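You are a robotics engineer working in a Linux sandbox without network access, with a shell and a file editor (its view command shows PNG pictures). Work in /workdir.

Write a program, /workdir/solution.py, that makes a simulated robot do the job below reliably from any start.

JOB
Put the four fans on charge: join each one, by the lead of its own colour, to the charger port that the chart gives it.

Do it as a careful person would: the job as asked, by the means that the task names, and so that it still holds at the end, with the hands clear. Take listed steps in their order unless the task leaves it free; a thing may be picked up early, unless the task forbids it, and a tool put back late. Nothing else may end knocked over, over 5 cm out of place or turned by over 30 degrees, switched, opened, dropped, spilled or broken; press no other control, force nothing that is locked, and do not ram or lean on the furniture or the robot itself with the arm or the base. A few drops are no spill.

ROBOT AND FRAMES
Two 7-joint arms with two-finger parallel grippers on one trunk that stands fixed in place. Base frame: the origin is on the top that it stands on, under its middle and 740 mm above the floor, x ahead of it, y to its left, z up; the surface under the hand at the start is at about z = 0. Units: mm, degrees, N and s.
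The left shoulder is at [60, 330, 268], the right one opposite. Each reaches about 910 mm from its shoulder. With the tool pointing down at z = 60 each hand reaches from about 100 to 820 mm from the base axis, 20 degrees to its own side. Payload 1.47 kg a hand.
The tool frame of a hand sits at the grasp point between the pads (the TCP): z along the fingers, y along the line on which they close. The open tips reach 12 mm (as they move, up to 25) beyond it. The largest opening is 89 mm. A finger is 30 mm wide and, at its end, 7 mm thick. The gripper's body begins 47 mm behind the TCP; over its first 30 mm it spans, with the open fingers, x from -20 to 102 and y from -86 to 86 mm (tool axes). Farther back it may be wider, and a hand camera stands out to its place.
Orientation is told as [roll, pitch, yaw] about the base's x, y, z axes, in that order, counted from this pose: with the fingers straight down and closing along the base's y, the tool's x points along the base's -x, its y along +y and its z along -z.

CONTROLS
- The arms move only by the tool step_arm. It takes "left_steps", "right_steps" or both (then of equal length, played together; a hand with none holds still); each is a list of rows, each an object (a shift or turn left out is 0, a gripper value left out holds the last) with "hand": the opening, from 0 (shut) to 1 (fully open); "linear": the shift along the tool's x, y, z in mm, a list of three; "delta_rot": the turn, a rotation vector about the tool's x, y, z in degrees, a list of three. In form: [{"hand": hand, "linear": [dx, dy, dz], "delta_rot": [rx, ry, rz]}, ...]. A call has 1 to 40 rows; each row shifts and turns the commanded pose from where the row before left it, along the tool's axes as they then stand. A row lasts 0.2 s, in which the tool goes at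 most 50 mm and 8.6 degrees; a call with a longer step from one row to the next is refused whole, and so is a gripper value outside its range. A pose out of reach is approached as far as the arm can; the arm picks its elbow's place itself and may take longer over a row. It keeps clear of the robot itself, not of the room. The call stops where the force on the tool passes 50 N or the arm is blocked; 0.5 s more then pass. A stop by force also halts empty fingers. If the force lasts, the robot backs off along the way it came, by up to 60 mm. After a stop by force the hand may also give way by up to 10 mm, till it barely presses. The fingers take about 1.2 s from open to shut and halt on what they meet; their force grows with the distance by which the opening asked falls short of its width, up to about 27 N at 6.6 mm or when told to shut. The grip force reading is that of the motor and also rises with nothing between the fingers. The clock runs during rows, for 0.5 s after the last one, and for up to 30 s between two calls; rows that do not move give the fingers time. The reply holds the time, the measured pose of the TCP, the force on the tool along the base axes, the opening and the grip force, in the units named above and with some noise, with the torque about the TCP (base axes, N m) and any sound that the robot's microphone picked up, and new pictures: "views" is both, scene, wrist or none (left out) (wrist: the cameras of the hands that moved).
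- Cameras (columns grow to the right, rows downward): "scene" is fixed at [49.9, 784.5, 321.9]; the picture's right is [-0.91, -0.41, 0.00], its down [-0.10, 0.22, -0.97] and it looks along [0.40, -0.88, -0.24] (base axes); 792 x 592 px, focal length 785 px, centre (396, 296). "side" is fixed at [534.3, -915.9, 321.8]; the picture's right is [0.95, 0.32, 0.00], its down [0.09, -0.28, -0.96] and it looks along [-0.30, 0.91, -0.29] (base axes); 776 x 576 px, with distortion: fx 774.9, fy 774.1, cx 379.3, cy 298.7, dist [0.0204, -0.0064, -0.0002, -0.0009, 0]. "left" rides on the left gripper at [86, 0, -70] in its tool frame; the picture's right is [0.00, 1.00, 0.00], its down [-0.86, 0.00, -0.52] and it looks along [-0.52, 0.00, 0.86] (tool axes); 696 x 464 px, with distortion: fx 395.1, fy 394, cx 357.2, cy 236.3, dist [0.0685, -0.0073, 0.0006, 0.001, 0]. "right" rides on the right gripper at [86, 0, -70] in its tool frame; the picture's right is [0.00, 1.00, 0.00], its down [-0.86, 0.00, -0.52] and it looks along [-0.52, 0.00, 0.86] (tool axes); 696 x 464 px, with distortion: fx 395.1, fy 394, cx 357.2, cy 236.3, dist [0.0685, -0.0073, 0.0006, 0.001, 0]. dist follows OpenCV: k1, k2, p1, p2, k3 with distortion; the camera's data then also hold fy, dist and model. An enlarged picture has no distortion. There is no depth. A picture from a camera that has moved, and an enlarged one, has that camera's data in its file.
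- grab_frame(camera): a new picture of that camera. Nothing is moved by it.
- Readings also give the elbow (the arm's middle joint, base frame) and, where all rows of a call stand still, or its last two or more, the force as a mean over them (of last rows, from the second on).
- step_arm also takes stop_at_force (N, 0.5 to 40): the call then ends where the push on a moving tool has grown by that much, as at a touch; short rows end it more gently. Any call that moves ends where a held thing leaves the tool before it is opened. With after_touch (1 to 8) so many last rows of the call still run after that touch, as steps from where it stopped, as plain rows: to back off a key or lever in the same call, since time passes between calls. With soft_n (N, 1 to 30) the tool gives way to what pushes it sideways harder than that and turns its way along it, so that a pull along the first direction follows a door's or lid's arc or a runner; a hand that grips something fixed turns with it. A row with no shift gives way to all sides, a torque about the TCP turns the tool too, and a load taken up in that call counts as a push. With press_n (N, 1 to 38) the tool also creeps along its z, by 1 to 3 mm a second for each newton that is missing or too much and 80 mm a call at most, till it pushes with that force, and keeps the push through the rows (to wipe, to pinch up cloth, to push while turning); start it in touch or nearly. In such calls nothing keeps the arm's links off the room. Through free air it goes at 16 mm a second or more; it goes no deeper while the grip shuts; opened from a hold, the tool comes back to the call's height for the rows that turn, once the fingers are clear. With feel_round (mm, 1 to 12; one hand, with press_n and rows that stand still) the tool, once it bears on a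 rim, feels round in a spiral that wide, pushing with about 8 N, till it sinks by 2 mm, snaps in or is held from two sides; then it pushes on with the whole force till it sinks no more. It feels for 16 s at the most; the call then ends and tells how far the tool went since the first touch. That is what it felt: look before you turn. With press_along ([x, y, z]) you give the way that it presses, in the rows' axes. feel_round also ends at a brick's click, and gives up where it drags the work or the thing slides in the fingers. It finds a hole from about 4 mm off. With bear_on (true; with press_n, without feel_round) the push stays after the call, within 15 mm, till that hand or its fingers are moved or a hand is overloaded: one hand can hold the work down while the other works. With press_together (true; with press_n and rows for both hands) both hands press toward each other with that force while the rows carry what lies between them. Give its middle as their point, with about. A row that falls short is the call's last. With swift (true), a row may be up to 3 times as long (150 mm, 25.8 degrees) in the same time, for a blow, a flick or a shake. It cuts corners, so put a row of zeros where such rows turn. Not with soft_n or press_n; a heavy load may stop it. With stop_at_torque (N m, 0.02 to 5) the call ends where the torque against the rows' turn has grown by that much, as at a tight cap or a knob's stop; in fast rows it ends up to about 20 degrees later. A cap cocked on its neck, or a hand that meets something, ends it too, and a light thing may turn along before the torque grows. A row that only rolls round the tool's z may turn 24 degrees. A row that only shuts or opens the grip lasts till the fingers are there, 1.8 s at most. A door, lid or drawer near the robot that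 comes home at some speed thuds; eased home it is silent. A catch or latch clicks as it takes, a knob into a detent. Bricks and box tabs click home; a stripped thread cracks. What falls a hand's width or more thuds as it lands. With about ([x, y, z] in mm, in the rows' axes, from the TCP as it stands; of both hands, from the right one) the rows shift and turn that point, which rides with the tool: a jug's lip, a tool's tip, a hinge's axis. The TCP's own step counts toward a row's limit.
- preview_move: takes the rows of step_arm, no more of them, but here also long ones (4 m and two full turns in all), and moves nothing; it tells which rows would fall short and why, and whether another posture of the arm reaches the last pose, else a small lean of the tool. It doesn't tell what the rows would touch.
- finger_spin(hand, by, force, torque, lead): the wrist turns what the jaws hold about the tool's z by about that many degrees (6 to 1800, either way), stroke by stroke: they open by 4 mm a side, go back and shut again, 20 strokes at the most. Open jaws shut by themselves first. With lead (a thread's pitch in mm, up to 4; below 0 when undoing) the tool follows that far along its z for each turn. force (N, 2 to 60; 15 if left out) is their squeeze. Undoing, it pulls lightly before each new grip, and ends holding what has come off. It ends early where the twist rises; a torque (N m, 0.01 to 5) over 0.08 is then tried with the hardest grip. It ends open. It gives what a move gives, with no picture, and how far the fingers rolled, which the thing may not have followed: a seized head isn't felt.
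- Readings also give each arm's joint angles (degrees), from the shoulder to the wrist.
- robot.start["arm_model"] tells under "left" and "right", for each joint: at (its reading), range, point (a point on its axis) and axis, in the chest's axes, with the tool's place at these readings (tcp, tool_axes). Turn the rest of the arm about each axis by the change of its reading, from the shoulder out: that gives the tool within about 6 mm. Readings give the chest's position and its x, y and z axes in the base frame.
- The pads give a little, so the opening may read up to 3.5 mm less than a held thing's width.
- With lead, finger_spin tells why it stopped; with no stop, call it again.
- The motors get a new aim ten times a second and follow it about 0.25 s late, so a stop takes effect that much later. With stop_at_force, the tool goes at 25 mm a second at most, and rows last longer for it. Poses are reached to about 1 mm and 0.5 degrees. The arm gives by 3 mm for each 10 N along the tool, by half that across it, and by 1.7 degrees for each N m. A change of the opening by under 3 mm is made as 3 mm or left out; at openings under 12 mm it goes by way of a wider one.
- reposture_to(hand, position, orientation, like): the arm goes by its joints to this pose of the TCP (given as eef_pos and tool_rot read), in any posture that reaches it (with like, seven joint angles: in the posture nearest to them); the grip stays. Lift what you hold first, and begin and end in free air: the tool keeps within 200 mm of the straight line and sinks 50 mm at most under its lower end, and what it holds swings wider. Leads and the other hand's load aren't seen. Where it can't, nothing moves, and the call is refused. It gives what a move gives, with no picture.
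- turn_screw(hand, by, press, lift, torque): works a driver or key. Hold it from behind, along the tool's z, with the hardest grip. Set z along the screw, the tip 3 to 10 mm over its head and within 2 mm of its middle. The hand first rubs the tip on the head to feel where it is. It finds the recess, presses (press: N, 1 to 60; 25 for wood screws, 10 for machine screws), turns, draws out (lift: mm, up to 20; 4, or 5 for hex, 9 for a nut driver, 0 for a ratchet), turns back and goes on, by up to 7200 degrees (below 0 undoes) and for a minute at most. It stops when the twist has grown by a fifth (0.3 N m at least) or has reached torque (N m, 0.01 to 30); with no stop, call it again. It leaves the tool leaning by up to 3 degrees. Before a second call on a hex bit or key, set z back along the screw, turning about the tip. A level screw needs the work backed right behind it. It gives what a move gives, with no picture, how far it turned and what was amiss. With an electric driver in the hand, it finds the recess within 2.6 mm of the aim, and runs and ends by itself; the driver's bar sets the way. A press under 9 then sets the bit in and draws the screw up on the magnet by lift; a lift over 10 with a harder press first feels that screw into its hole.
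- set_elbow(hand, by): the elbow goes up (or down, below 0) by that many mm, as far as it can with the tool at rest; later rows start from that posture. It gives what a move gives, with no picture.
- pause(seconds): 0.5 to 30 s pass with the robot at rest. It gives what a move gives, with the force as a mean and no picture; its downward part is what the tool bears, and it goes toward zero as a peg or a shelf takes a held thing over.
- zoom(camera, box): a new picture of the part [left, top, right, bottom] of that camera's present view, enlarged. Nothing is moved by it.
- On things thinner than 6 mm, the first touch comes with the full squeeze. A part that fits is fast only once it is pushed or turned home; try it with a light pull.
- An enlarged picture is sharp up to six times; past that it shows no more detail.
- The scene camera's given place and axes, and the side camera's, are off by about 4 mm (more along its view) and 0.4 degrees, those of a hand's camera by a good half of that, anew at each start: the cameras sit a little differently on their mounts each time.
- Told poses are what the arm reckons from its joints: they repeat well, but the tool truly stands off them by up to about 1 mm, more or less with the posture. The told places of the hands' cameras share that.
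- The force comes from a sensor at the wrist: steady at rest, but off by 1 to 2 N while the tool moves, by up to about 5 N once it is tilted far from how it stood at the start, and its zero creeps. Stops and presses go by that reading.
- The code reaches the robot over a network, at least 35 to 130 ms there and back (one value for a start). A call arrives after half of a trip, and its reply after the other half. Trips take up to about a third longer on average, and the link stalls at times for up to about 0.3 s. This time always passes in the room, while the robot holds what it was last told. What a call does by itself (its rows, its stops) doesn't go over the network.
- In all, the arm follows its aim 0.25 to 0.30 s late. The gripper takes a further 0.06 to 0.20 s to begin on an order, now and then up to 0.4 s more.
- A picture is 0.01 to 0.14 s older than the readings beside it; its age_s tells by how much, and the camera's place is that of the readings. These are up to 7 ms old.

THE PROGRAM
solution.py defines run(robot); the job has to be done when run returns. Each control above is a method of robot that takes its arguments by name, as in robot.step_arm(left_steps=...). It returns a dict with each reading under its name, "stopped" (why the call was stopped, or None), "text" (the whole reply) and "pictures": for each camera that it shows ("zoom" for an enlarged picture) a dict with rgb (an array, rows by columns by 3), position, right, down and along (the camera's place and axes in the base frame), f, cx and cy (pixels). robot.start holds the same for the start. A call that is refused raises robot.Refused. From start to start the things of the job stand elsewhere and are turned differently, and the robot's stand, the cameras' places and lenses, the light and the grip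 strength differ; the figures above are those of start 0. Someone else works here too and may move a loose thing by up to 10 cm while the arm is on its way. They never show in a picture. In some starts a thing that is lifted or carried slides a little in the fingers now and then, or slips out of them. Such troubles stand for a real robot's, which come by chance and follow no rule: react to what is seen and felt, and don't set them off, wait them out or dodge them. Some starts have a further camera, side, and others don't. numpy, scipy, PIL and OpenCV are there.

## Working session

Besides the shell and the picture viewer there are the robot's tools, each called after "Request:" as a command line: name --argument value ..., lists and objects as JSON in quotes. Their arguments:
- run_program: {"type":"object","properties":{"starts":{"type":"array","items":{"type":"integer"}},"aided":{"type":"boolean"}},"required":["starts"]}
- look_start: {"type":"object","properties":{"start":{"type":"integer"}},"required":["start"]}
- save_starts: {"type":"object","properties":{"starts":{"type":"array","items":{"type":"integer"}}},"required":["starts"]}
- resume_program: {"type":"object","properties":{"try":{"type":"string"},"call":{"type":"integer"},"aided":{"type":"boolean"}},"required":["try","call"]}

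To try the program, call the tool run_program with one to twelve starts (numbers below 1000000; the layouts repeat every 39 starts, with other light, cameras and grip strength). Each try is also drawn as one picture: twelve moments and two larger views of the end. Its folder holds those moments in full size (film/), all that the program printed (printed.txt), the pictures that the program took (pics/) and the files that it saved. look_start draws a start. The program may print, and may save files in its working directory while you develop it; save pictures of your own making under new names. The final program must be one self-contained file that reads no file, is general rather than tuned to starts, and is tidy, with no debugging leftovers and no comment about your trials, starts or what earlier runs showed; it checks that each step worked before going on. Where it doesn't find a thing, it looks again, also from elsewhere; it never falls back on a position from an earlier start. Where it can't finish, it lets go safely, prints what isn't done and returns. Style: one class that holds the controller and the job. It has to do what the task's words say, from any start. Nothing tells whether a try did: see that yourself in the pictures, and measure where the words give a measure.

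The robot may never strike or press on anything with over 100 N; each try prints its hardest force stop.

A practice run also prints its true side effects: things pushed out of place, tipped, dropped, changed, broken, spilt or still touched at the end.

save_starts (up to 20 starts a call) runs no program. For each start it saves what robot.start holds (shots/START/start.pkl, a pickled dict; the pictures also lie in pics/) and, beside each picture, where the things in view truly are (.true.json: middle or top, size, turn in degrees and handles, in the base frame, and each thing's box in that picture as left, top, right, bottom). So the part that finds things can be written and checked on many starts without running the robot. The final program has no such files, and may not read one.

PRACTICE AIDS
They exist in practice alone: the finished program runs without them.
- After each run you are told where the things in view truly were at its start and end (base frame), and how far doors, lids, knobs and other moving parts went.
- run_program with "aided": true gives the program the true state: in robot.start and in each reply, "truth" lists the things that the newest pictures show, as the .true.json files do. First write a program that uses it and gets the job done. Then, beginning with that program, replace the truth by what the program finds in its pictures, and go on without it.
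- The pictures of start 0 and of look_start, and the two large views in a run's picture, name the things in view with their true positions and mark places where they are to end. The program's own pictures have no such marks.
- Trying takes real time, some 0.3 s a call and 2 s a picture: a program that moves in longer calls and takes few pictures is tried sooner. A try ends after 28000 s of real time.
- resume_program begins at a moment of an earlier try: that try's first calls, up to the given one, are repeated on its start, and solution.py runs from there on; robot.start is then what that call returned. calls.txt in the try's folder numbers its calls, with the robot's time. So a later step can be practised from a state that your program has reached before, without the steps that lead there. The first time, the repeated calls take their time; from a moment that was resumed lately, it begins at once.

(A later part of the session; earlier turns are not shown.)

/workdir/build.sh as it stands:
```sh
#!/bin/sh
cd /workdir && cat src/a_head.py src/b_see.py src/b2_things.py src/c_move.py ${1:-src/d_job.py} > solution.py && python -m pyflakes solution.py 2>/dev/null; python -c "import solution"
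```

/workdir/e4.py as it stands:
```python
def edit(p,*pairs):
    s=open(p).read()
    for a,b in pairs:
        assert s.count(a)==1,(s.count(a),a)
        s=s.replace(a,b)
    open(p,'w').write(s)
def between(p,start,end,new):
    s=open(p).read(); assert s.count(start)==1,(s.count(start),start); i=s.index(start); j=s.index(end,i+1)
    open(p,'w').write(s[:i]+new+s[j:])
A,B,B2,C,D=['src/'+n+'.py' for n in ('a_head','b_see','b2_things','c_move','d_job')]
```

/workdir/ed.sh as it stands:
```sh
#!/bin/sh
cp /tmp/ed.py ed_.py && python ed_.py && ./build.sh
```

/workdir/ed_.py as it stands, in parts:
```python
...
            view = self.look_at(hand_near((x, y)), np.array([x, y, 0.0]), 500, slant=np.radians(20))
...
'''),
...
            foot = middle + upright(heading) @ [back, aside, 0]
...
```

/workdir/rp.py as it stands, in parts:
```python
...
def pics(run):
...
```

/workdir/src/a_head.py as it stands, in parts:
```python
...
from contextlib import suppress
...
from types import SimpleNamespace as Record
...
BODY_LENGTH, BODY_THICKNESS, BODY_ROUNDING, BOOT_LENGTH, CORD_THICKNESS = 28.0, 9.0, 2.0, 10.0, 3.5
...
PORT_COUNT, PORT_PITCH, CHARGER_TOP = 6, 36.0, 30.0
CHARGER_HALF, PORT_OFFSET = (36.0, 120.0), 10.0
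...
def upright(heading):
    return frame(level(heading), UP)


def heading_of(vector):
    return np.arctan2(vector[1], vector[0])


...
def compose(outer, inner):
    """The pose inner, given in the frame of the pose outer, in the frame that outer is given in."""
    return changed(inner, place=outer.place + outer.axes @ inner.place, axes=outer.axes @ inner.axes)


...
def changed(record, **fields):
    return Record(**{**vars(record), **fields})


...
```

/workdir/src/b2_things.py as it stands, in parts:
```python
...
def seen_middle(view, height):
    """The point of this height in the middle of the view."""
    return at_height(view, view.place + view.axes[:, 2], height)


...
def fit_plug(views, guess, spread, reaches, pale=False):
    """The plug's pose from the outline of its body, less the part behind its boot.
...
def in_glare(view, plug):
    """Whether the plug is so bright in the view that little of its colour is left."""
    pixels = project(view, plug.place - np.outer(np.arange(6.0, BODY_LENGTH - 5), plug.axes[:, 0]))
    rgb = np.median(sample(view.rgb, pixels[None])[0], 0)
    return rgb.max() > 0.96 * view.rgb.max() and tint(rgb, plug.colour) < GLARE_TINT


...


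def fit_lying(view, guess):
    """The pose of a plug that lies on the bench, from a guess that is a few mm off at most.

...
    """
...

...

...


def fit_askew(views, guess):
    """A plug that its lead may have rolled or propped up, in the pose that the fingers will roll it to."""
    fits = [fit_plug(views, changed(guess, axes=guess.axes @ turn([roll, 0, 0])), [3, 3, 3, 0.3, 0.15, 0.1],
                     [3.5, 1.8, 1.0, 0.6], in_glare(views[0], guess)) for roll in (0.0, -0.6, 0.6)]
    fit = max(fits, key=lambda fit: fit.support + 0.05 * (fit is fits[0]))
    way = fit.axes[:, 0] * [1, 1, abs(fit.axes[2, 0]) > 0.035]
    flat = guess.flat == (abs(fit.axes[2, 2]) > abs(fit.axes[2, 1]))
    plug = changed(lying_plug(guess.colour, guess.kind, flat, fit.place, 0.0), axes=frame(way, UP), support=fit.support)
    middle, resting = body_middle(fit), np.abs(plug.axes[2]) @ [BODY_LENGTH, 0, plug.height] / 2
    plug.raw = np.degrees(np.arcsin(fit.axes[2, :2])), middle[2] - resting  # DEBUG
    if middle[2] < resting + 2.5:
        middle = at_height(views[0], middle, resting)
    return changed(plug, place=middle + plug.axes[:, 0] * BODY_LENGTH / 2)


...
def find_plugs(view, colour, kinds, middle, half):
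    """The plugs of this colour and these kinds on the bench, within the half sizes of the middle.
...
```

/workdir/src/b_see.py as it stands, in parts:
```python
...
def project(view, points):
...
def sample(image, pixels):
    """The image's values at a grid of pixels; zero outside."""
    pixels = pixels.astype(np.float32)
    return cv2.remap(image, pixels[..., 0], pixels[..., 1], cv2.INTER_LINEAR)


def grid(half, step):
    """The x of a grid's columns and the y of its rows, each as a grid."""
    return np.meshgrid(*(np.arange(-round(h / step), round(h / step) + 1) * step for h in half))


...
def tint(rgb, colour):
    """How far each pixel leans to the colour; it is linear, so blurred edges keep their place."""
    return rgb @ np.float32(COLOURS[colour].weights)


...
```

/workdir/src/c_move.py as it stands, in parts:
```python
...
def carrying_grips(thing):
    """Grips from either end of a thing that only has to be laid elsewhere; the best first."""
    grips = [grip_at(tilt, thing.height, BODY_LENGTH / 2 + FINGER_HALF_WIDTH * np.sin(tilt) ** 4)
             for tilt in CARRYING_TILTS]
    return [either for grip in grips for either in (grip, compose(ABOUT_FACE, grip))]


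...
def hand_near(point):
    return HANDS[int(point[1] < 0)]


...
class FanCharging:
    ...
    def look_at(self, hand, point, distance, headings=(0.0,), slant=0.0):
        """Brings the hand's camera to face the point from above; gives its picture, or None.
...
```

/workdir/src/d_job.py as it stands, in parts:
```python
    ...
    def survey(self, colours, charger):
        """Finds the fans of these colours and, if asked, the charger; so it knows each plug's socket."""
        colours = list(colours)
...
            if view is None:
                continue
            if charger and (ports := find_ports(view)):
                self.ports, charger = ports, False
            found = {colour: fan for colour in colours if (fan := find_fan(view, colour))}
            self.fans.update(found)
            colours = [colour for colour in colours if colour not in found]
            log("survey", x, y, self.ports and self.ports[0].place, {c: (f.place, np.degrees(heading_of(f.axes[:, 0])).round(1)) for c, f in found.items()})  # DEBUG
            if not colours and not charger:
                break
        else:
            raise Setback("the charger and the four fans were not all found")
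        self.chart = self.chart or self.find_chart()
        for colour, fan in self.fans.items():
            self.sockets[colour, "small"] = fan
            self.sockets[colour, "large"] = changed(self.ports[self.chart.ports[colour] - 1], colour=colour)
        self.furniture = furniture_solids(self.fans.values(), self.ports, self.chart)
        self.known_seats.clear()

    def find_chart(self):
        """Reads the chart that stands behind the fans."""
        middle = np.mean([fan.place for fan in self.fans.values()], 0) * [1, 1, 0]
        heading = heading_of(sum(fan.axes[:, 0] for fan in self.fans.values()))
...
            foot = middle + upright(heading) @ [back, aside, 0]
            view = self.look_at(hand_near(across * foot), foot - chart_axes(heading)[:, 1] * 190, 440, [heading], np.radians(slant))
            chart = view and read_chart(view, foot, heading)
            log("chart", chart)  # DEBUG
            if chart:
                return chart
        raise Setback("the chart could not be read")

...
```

```bash
cd /workdir && cat > /tmp/ed.py <<'EOF'
from e4 import *
between(B2,'def fit_lying(view, guess):','def fit_askew','''def turned_about(thing):
    """The lying thing with its ends exchanged."""
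    return changed(thing, **vars(compose(thing, ABOUT_FACE)))


def fit_lying(view, guess):
    """The pose of a plug that lies on the bench, from a guess that is a few mm off at most.

    Its boot has the lead's colour and its nose has not; that tells which way it points.
    """
    def fit(plug):
        return fit_plug([view], plug, [3, 3, 0.1, 0.005, 0.005, 0.1], [3.5, 1.8, 1.0], in_glare(view, plug))

    def tint_ahead(plug):
        xs, ys = grid((2, 1.5), 0.5)
        points = plug.place + (6 + xs[..., None]) * plug.axes[:, 0] + ys[..., None] * plug.axes[:, 1]
        return tint(sample(view.rgb, project(view, points)), plug.colour).mean()

    plug = fit(guess)
    return fit(turned_about(plug)) if tint_ahead(plug) > tint_ahead(turned_about(plug)) + 0.05 else plug


''')
edit(A,('''PORT_COUNT, PORT_PITCH''','''ABOUT_FACE = Record(place=np.array([-BODY_LENGTH, 0, 0]), axes=np.diag([-1.0, -1.0, 1.0]))
PORT_COUNT, PORT_PITCH'''))
edit(C,('''    about_face = Record(place=np.array([-BODY_LENGTH, 0, 0]), axes=upright(np.pi))
''',''),("compose(about_face, grip)","compose(ABOUT_FACE, grip)"))
edit(D,('''        for x, y in ((440, 90), (440, -90), (330, 90), (330, -90), (500, 220), (500, -220), (380, 280), (380, -280)):
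            view = self.look_at(hand_near((x, y)), np.array([x, y, 0.0]), 500, slant=np.radians(20))
''','''        spots = [(x, y * sign) for x, y in ((440, 90), (330, 90), (500, 220), (380, 280)) for sign in (1, -1)]
        for across, (x, y) in product((1, -1), spots):
            view = self.look_at(hand_near((x, across * y)), np.array([x, y, 0.0]), 500, slant=np.radians(20))
'''),
('''        for back, aside, slant in ((135, 0, 58), (135, 90, 50), (135, -90, 50), (220, 0, 58), (135, 0, 40)):
            foot = middle + upright(heading) @ [back, aside, 0]
            view = self.look_at(hand_near(foot), foot''','''        looks = ((135, 0, 58), (135, 90, 50), (135, -90, 50), (220, 0, 58), (135, 0, 40))
        for across, (back, aside, slant) in product((1, -1), looks):
            foot = middle + upright(heading) @ [back, aside, 0]
            view = self.look_at(hand_near(across * foot), foot'''))
edit(A,("from itertools import compress, islice","from itertools import compress, islice, product"))
EOF
./ed.sh; python - <<'EOF'
import rp,numpy as np,solution as S
for run,f,c in (('028_start101','605_left','teal'),('028_start101','439_left','teal'),('028_start99','057_left','pink'),('027_start39','042_left','teal')):
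    p=[p for p in rp.pics(run) if f in p.file][0]; v=rp.view(p)
    print(f,[(q.kind,q.flat,q.place.round().tolist(),round(np.degrees(S.heading_of(q.axes[:,0]))),round(q.support,2)) for q in S.find_plugs(v,c,['large','small'],S.seen_middle(v,0),(380,400))])
EOF
cat fake.py; grep -n "      at" runs/028_start94/log.txt | awk '$3>=175 && $3<=245' | cut -c1-150
```

```text
605_left [('large', True, [402.0, 449.0, 4.0], 130, np.float64(0.93))]
439_left [('large', True, [384.0, 466.0, 4.0], 158, np.float64(0.86)), ('small', True, [326.0, 486.0, 4.0], 159, np.float64(1.0))]
057_left [('large', True, [54.0, 462.0, 5.0], 174, np.float64(0.75)), ('large', True, [54.0, 462.0, 5.0], 174, np.float64(0.75))]
042_left [('small', True, [179.0, 102.0, 4.0], 145, np.float64(0.89)), ('large', True, [207.0, 141.0, 4.0], 146, np.float64(0.86))]
import pickle,json,glob,numpy as np
from scipy.spatial.transform import Rotation
import solution as S
def truth(i):
    T={}
    for f in glob.glob(f'shots/{i}/pics/*.true.json'):
        for t in json.load(open(f))['things']: T[t['name']]=t
    return T
class Fake:
    class Refused(Exception): pass
    def __init__(s,i):
        s.start=pickle.load(open(f'shots/{i}/start.pkl','rb')); s.start['truth']=list(truth(i).values()); s.st=dict(s.start)
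    def reposture_to(s,hand,position,orientation,like):
        s.st=dict(s.st); s.st[hand+'_eef_pos']=position; s.st[hand+'_tool_rot']=orientation; s.st[hand+'_joint angles']=like; return s.st
    def pause(s,**k): return s.st
    def grab_frame(s,camera): return s.start
    def zoom(s,camera,box): return {'pictures':{'zoom':s.start['pictures'][camera]}}
150:      at 176 left 262.2 [236. 262. 326.] [ 45. -47. -26. 135.   0. 104.  66.] 3.0 [ 0.3 -0.3 -0.5]
151:      at 177 left 263.4 [285. 445. 357.] [ 20. -49. -30. 128. -17. 100.  78.] 1.0 [-0.1 -0.5 -0.7]
152:      at 178 left 264.4 [300. 500. 350.] [ 16. -46. -32. 127. -23.  94.  81.] 3.0 [-0.2 -0.4  0. ]
153:      at 179 right 267.3 [ 327. -328.  298.] [  42.  -31.  -38.  126.   -5.   98. -144.] 1.0 [-0.2  0.   0.2]
155:      at 182 right 271.1 [ 187. -170.  298.] [  64.  -37.  -15.  136.    1.  101. -152.] 0.0 [-0.7 -0.7  0. ]
157:      at 185 right 276.1 [ 187. -396.  298.] [  35.  -54.  -34.  138.  -16.  118. -154.] 1.0 [-0.3 -0.5 -0.3]
158:      at 186 right 277.3 [ 187. -478.  298.] [  26.  -58.  -41.  134.  -25.  116. -155.] 0.0 [-0.5  0.1  0. ]
160:      at 189 right 282.3 [ 169. -270.  347.] [ 44. -66.  -9. 140.  -3. 110. -43.] 1.0 [-0.3 -0.2 -0.4]
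161:      at 190 right 284.6 [ 156. -127.  279.] [ 56. -55.   7. 151.   4.  82.  35.] 2.0 [-0.3 -0.4  0.2]
167:      at 195 right 307.8 [  37. -193.  182.] [ -2. -86.  61. 150.  36. 129. 117.] 45.0 [-0.2 -0.4  0.2]
170:      at 197 right 322.1 [   8. -209.   98.] [-13. -93.  84. 157.  54. 140. 138.] 71.0 [-0.3 -0.5 -0.5]
173:      at 200 right 330.3 [ 116. -308.  429.] [ 44. -62.  -3. 123.  -3. 130. 146.] 6.0 [-0.3  0.1 -0.3]
174:      at 201 right 331.9 [ 243. -441.  438.] [ 30. -61. -23. 119. -21. 111. 108.] 5.0 [-0.6 -0.1  0.3]
175:      at 202 right 333.0 [ 300. -500.  350.] [ 31. -53. -38. 126. -30.  99.  91.] 3.0 [-0.4 -0.1  0.1]
184:      at 210 right 343.1 [ 219. -287.  309.] [-12. -50.  19. 139.   7. 106. 140.] 1.0 [-0.3  0.   0. ]
185:      at 211 right 344.2 [ 197. -229.  298.] [-21. -54.  34. 137.  17. 112. 154.] 1.0 [-0.6 -0.1 -0.2]
187:      at 214 right 346.7 [ 277. -229.  298.] [-27. -37.  39. 129.  14. 104. 157.] 0.0 [-0.6 -0.2 -0.5]
189:      at 217 right 350.1 [ 227. -129.  298.] [-37. -54.  53. 124.  32. 116. 157.] 1.0 [-0.8 -0.4 -0.3]
193:      at 221 right 357.4 [ 273. -364.  331.] [ -7. -41.   0. 133.  -1. 100. 107.] 2.0 [-0.3 -0.3 -0.3]
194:      at 222 right 359.6 [ 300. -500.  350.] [ 11. -44. -29. 128. -20.  92.  78.] 1.0 [-0.8  0.1 -0.1]
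207:      at 235 left 375.1 [244. 239. 319.] [ 39. -32. -16. 129.   3. 107.   2.] 1.0 [ 0.5 -0.6 -0.7]
208:      at 236 left 377.4 [188. -21. 228.] [ 64.   2.  -7. 115.  19.  90. -76.] 3.0 [ 0.7 -1.1 -0.3]
209:      at 237 left 379.3 [ 148. -207.  103.] [  75.   31.   -6.   97.   32.   69. -131.] 4.0 [ 0.4 -0.2 -0.2]
```

```bash
cd /workdir && cat p10.py | head -40; grep -h "^chart\|^survey\|^order" runs/028_start94/log.txt | sed 's/np.float64//g;s/array//g;s/  */ /g' | cut -c1-330
```

```text
import re,glob,sys,numpy as np
from m15 import nums
for d in sorted(glob.glob(f'runs/{sys.argv[1]}_*')):
    s=int(d.split('start')[1])
    for l in open(d+'/log.txt'):
        l=l.replace('np.float64','').replace('np.float32','')
        if l.startswith('=='): key=''.join(x[0] for x in re.findall(r"'(\w+)'",l))
        if l.startswith('   push '): F=[];B=[]
        if l.startswith('      feed'):
            v=nums(l)
            (F if v[0]>0 else B).append(v[1:7])
        if l.startswith('   pushed') and 'False' in l and B:
            F=np.array(F); B=np.array(B)
            z0=np.interp(2,np.maximum.accumulate(F[:,5]),F[:,2])
            print(s,key,f'{F[:,5].max():.0f}N adv {z0-F[-1,2]:.1f} |',' '.join(f'{z0-b[2]:.1f}:{b[5]:.1f}' for b in B))
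survey 440 90 None {'pink': (([280.85, 108.04, 42.2 ]), (0.1)), 'teal': (([280.33, 2.06, 42.2 ]), (-0.1)), 'yellow': (([ 280.02, -104.13, 42.2 ]), (2.3))}
survey 440 -90 None {'blue': (([ 280.63, -210.44, 42.2 ]), (0.4))}
survey 330 90 [120.39 39.37 30. ] {}
chart namespace(foot=([407.17, -28.59, 0. ]), heading=(-0.014214186536743957), ports={'blue': 4, 'yellow': 6, 'teal': 1, 'pink': 2}, misfit=(0.3))
order ['pink', 'yellow', 'teal', 'blue']
```

```bash
cd /workdir && wc -l src/*.py solution.py && cat build.sh && cat src/a_head.py
```

```text
   232 src/a_head.py
   394 src/b2_things.py
   174 src/b_see.py
   440 src/c_move.py
   715 src/d_job.py
  1955 solution.py
  3910 total
#!/bin/sh
cd /workdir && cat src/a_head.py src/b_see.py src/b2_things.py src/c_move.py ${1:-src/d_job.py} > solution.py && python -m pyflakes solution.py 2>/dev/null; python -c "import solution"
"""Puts four hand fans on charge, each by the lead of its colour, at the port that the chart names.

The hand cameras find the fans, the charger, the chart and the plugs. A plug is pinched by its
sides with the hand aslant, turned nose down, measured in the fingers against its socket and
pushed home until it snaps. Lengths are in mm, forces in N; angles are in radians unless named
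otherwise.
"""
from contextlib import suppress
from itertools import compress, islice, product
from types import SimpleNamespace as Record

import cv2
import numpy as np
from scipy.ndimage import gaussian_filter1d
from scipy.optimize import least_squares
from scipy.sparse.csgraph import dijkstra
from scipy.spatial import ConvexHull, cKDTree
from scipy.spatial.transform import Rotation

HANDS = ("left", "right")
SIDE = {"left": 1, "right": -1}
UP = np.array([0.0, 0.0, 1.0])
FINGERS_DOWN = np.diag([-1.0, 1.0, -1.0])

# For each colour: its range of hue (degrees), its least saturation, and the weights of red, green
# and blue that make it stand out from the bench and from grey things.
COLOURS = {"pink": Record(hue=(310, 365), saturation=0.17, weights=(1.0, -1.0, 0.0)),
           "teal": Record(hue=(176, 192), saturation=0.33, weights=(-1.0, 0.0, 1.0)),
           "yellow": Record(hue=(34, 68), saturation=0.33, weights=(0.5, 0.5, -1.0)),
           "blue": Record(hue=(207, 235), saturation=0.28, weights=(0.0, -1.0, 1.0))}

# A plug's frame lies in the middle of its body's front face: x towards the nose, and z upwards as
# it lay on the bench, flat or on its side. "slot" is the breadth and length of its socket.
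PLUGS = {"large": Record(width=17.0, nose=9.0, slot=(5.6, 13.3)),
         "small": Record(width=13.0, nose=6.5, slot=(5.0, 10.9))}
BODY_LENGTH, BODY_THICKNESS, BODY_ROUNDING, BOOT_LENGTH, CORD_THICKNESS = 28.0, 9.0, 2.0, 10.0, 3.5
ABOUT_FACE = Record(place=np.array([-BODY_LENGTH, 0, 0]), axes=np.diag([-1.0, -1.0, 1.0]))
PORT_COUNT, PORT_PITCH, CHARGER_TOP = 6, 36.0, 30.0
CHARGER_HALF, PORT_OFFSET = (36.0, 120.0), 10.0
FAN_TOP, FAN_HEAD_OFFSET, FAN_HEAD_RADIUS, HANDLE_LENGTH, HANDLE_HALF_WIDTH = 42.2, 56.0, 46.0, 65.0, 17.5
# The chart leans back; its rows are counted up from its foot, their icons left of its middle.
CHART_LEAN, CHART_HALF_WIDTH, CHART_LENGTH = np.radians(31.0), 211.0, 310.0
CHART_ROWS, ICON_OFFSET, DIGIT_HEIGHT = (51.5, 110.5, 170.0, 229.0), 166.0, 34.0
DIGITS = {1: "...### ###### ###### ..#### ..#### ..#### ..#### ..#### ..#### ..####",
          2: ".####. ###### ##..## ##..## ...### ..###. ..##.. .##... ###### ######",
          3: ".####. ###### ##..## ....## ..###. ..#### ....## ##..## ###### .####.",
          4: "..###. ..###. .####. .####. .#.##. ##.##. ###### ###### ...##. ...##.",
          5: "###### ###### ##.... #####. ###### ....## ....## ##..## ###### .####.",
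          6: ".####. ###### ##..## ##.... #####. ###### ##..## ##..## ###### .####."}

PATCH_STEP = 0.15
GLARE_TINT = 0.2

FULL_OPENING = 88.8
FINGER_HALF_WIDTH, FINGER_TIP, PAD_GIVE = 15.0, 25.0, 3.2
# The edges of the open finger at +y that its hand's camera sees against the background.
FINGER_EDGES = np.array([[(-14.1, 44.64, -10), (-14.1, 44.64, 8)], [(-11, 44.64, 11.02), (12, 44.64, 11.02)],
                         [(15, 47.5, 11.31), (15, 51.5, 11.31)], [(15, 52.57, 10), (15, 52.57, -1)],
                         [(12, 55.67, -8), (12, 55.67, -22)]])
# How far the fingers slant down to a lying plug, and how high the hand hovers over its work.
SEATING_TILTS, CARRYING_TILTS = np.radians([27.0, 32.0, 38.0, 45.0]), np.radians([60.0, 90.0, 35.0, 20.0])
PICK_HOVER, SOCKET_HOVER, NOSE_HOVER = 70.0, 110.0, 6.0
# How far behind a plug's front face the fingers stay, and how far back they may bear at the most.
FRONT_LEFT_FREE, REARMOST_GRIP = 3.5, 23.0
# How far a plug may be taken from the socket of its other end, with its lead still slack.
SLACK_REACH = 330.0
# The robot keeps a hand this far from the axis of its arm's column, and by a margin more from the other's.
COLUMN_KEEP_OUT, OTHER_ARM_MARGIN = 84.0, 20.0
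# Where a slot is felt for: aside, and along the direction that the camera measures worst.
PROBES = np.array([(0, 0), (0, 1.2), (0, -1.2), (0, 2.4), (0, -2.4), (1.1, 0.6), (-1.1, -0.6),
                   (1.1, -0.6), (-1.1, 0.6), (0, 3.6), (0, -3.6)])
PROBING_FORCE, SEATING_FORCE = 7.0, 21.0
MOST_ATTEMPTS, MOST_SWEEPS = 12, 3
# The cost of a plan up to which it counts as easy.
EASY_COST = 2.2
EASY_POSTURE = np.radians([60.0, 0.0, -40.0, 125.0, 0.0, 80.0])
NO_POSTURES = np.empty((0, 7)), np.empty(0)


# ---------------------------------------------------------------------------------------------
# Geometry

def unit(vector):
    vector = np.asarray(vector, float)
    return vector / np.linalg.norm(vector, axis=-1, keepdims=True)


def level(angle):
    """The level unit vector at this angle from the base's x."""
    return np.array([np.cos(angle), np.sin(angle), 0.0])


def frame(x, z):
    """The axes (as columns) with this x and with z as near as can be to the given one."""
    x = unit(x)
    y = unit(np.cross(z, x))
    return np.stack([x, y, np.cross(x, y)], 1)


def upright(heading):
    return frame(level(heading), UP)


def heading_of(vector):
    return np.arctan2(vector[1], vector[0])


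def turn(vector):
    return Rotation.from_rotvec(vector).as_matrix()


def turn_between(first, second):
    """The rotation vector, in the first frame's axes, that takes it to the second."""
    return Rotation.from_matrix(first.T @ second).as_rotvec()


def compose(outer, inner):
    """The pose inner, given in the frame of the pose outer, in the frame that outer is given in."""
    return changed(inner, place=outer.place + outer.axes @ inner.place, axes=outer.axes @ inner.axes)


def inverted(pose):
    return Record(place=-pose.place @ pose.axes, axes=pose.axes.T)


def changed(record, **fields):
    return Record(**{**vars(record), **fields})


def prism(middle, half, axes=None, rounding=0.0):
    """An obstacle: a box whose outline in x and y is grown by the rounding."""
    return np.concatenate([middle, half, [rounding], (np.eye(3) if axes is None else axes).ravel()])


def distance_to(prisms, points):
    """The signed distance from each point to the nearest prism."""
    nearest = np.full(points.shape[:-1], np.inf)
    for solid in prisms:
        gap = np.abs((points - solid[:3]) @ solid[7:].reshape(3, 3)) - solid[3:6]
        flat = (np.hypot(np.maximum(gap[..., 0], 0), np.maximum(gap[..., 1], 0))
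                + np.minimum(np.maximum(gap[..., 0], gap[..., 1]), 0) - solid[6])
        nearest = np.minimum(nearest, np.hypot(np.maximum(flat, 0), np.maximum(gap[..., 2], 0))
                             + np.minimum(np.maximum(flat, gap[..., 2]), 0))
    return nearest


# ---------------------------------------------------------------------------------------------
# The arm

def arm_chain(model, chest, chest_axes):
    """The joints of one arm in the base frame."""
    axes = unit(np.array(model["axis"]) @ chest_axes)
    cross = np.array([np.cross(np.eye(3), axis) for axis in axes])
    tool = np.array(model["tool_axes"]) @ chest_axes
    low, high = np.radians(model["range"]).T
    return Record(zero=np.radians(model["at"]), low=low, high=high, axes=axes, cross=cross,
                  points=np.array(model["point"]) @ chest_axes + chest,
                  tcp=np.array(model["tcp"]) @ chest_axes + chest, tool=frame(tool[0], tool[2]))


def forward(chain, joints):
    """The TCP, the tool's axes, the joints' places and their axes, for any number of postures."""
    change = joints - chain.zero
    spin = np.broadcast_to(np.eye(3), joints.shape[:-1] + (3, 3))
    shift = np.zeros(joints.shape[:-1] + (3,))
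    points, axes = [], []
    for i, cross in enumerate(chain.cross):
        points.append(spin @ chain.points[i] + shift)
        axes.append(spin @ chain.axes[i])
        angle = change[..., i, None, None]
        spin = spin @ (np.eye(3) + np.sin(angle) * cross + (1 - np.cos(angle)) * (cross @ cross))
        shift = points[-1] - spin @ chain.points[i]
    return spin @ chain.tcp + shift, spin @ chain.tool, np.stack(points, -2), np.stack(axes, -2)


def inverse(chain, joints, position, tool=None, rounds=25):
    """Moves each posture to the pose (to the position alone without tool); tells which arrived.

    The last joint is left free to pass its range.
    """
    for remaining in range(rounds, -1, -1):
        tcp, now, points, axes = forward(chain, joints)
        error = (position - tcp) / 300
        jacobian = np.cross(axes, tcp[:, None] - points) / 300
        if tool is not None:
            twist = Rotation.from_matrix(tool @ now.swapaxes(1, 2)).as_rotvec()
            error, jacobian = np.hstack([error, twist]), np.concatenate([jacobian, axes], 2)
        arrived = np.linalg.norm(error, axis=1) < 1e-3
        if arrived.all() or not remaining:
            return joints, arrived
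        damped = jacobian.swapaxes(1, 2) @ jacobian + 1e-3 * np.eye(error.shape[1])
        step = (jacobian @ np.linalg.solve(damped, error[..., None]))[..., 0]
        joints = joints + step * np.minimum(1, 0.5 / (np.abs(step).max(1, keepdims=True) + 1e-9))
        joints[:, :6] = np.clip(joints[:, :6], chain.low[:6], chain.high[:6])


def joint_margin(chain, joints):
    return np.minimum(joints - chain.low, chain.high - joints).min(-1)


def hand_spheres(opening):
    """Spheres (x, y, z, radius in the tool's frame) that cover the hand, with a margin."""
    half = opening / 2
    paired = [(x, half + 3.5, z, 3.5) for x in (-11.5, 0, 11.5) for z in (21.5, 8, -6)]
    paired += [(0, half + 7, 11, 7), (0, half + 8, -4, 9), (0, half + 17, -22, 14),
               (0, half / 2 + 35, -40, 14), (6, 24, -62, 30), (4, 22, -95, 35), (1, 14, -130, 41),
               (-43, 9, -89, 19), (-43, 9, -109, 19)]
    single = [(93, 0, -81, 22), (72, 0, -97, 11), (52, 0, -110, 11),
              (0, 0, -170, 48), (0, 0, -210, 52), (0, 0, -250, 56)]
    return np.array(paired + [(x, -y, z, r) for x, y, z, r in paired] + single, float)


def arm_spheres(points):
    """The middles and radii of spheres that cover the forearm and the elbow."""
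    elbow, wrist = points[..., 3, None, :], points[..., 5, None, :]
    share = np.array([0.0, 0.25, 0.5, 0.75, 1.0])[:, None]
    return wrist + share * (elbow - wrist), np.array([72.0, 68.0, 62.0, 75.0, 100.0])


def robot_solids(chains):
    """The robot's fixed parts: the mast between the arms and their columns."""
    lean = np.radians(15.0)
    pole = np.array([-np.sin(lean), 0, np.cos(lean)])
    solids = [prism([0, 0, 21], [0, 0, 21], rounding=56), prism([0, 0, 65], [0, 0, 25], rounding=48),
              prism([-18, 0, 99], [96, 30, 12]),
              prism(np.array([-3, 0, 110]) + 400 * pole, [0, 0, 400], frame(np.cross([0, 1, 0], pole), pole), 24)]
    for chain in chains:
        x, y, z = chain.points[0]
        solids += [prism([x, y, 6], [0, 0, 6], rounding=64), prism([x - 65, y, 35], [30, 25, 25]),
                   prism([x, y, z / 2], [0, 0, z / 2], rounding=48),
                   prism([x, y, z - 5], [0, 0, 55], rounding=62)]
    return solids
```

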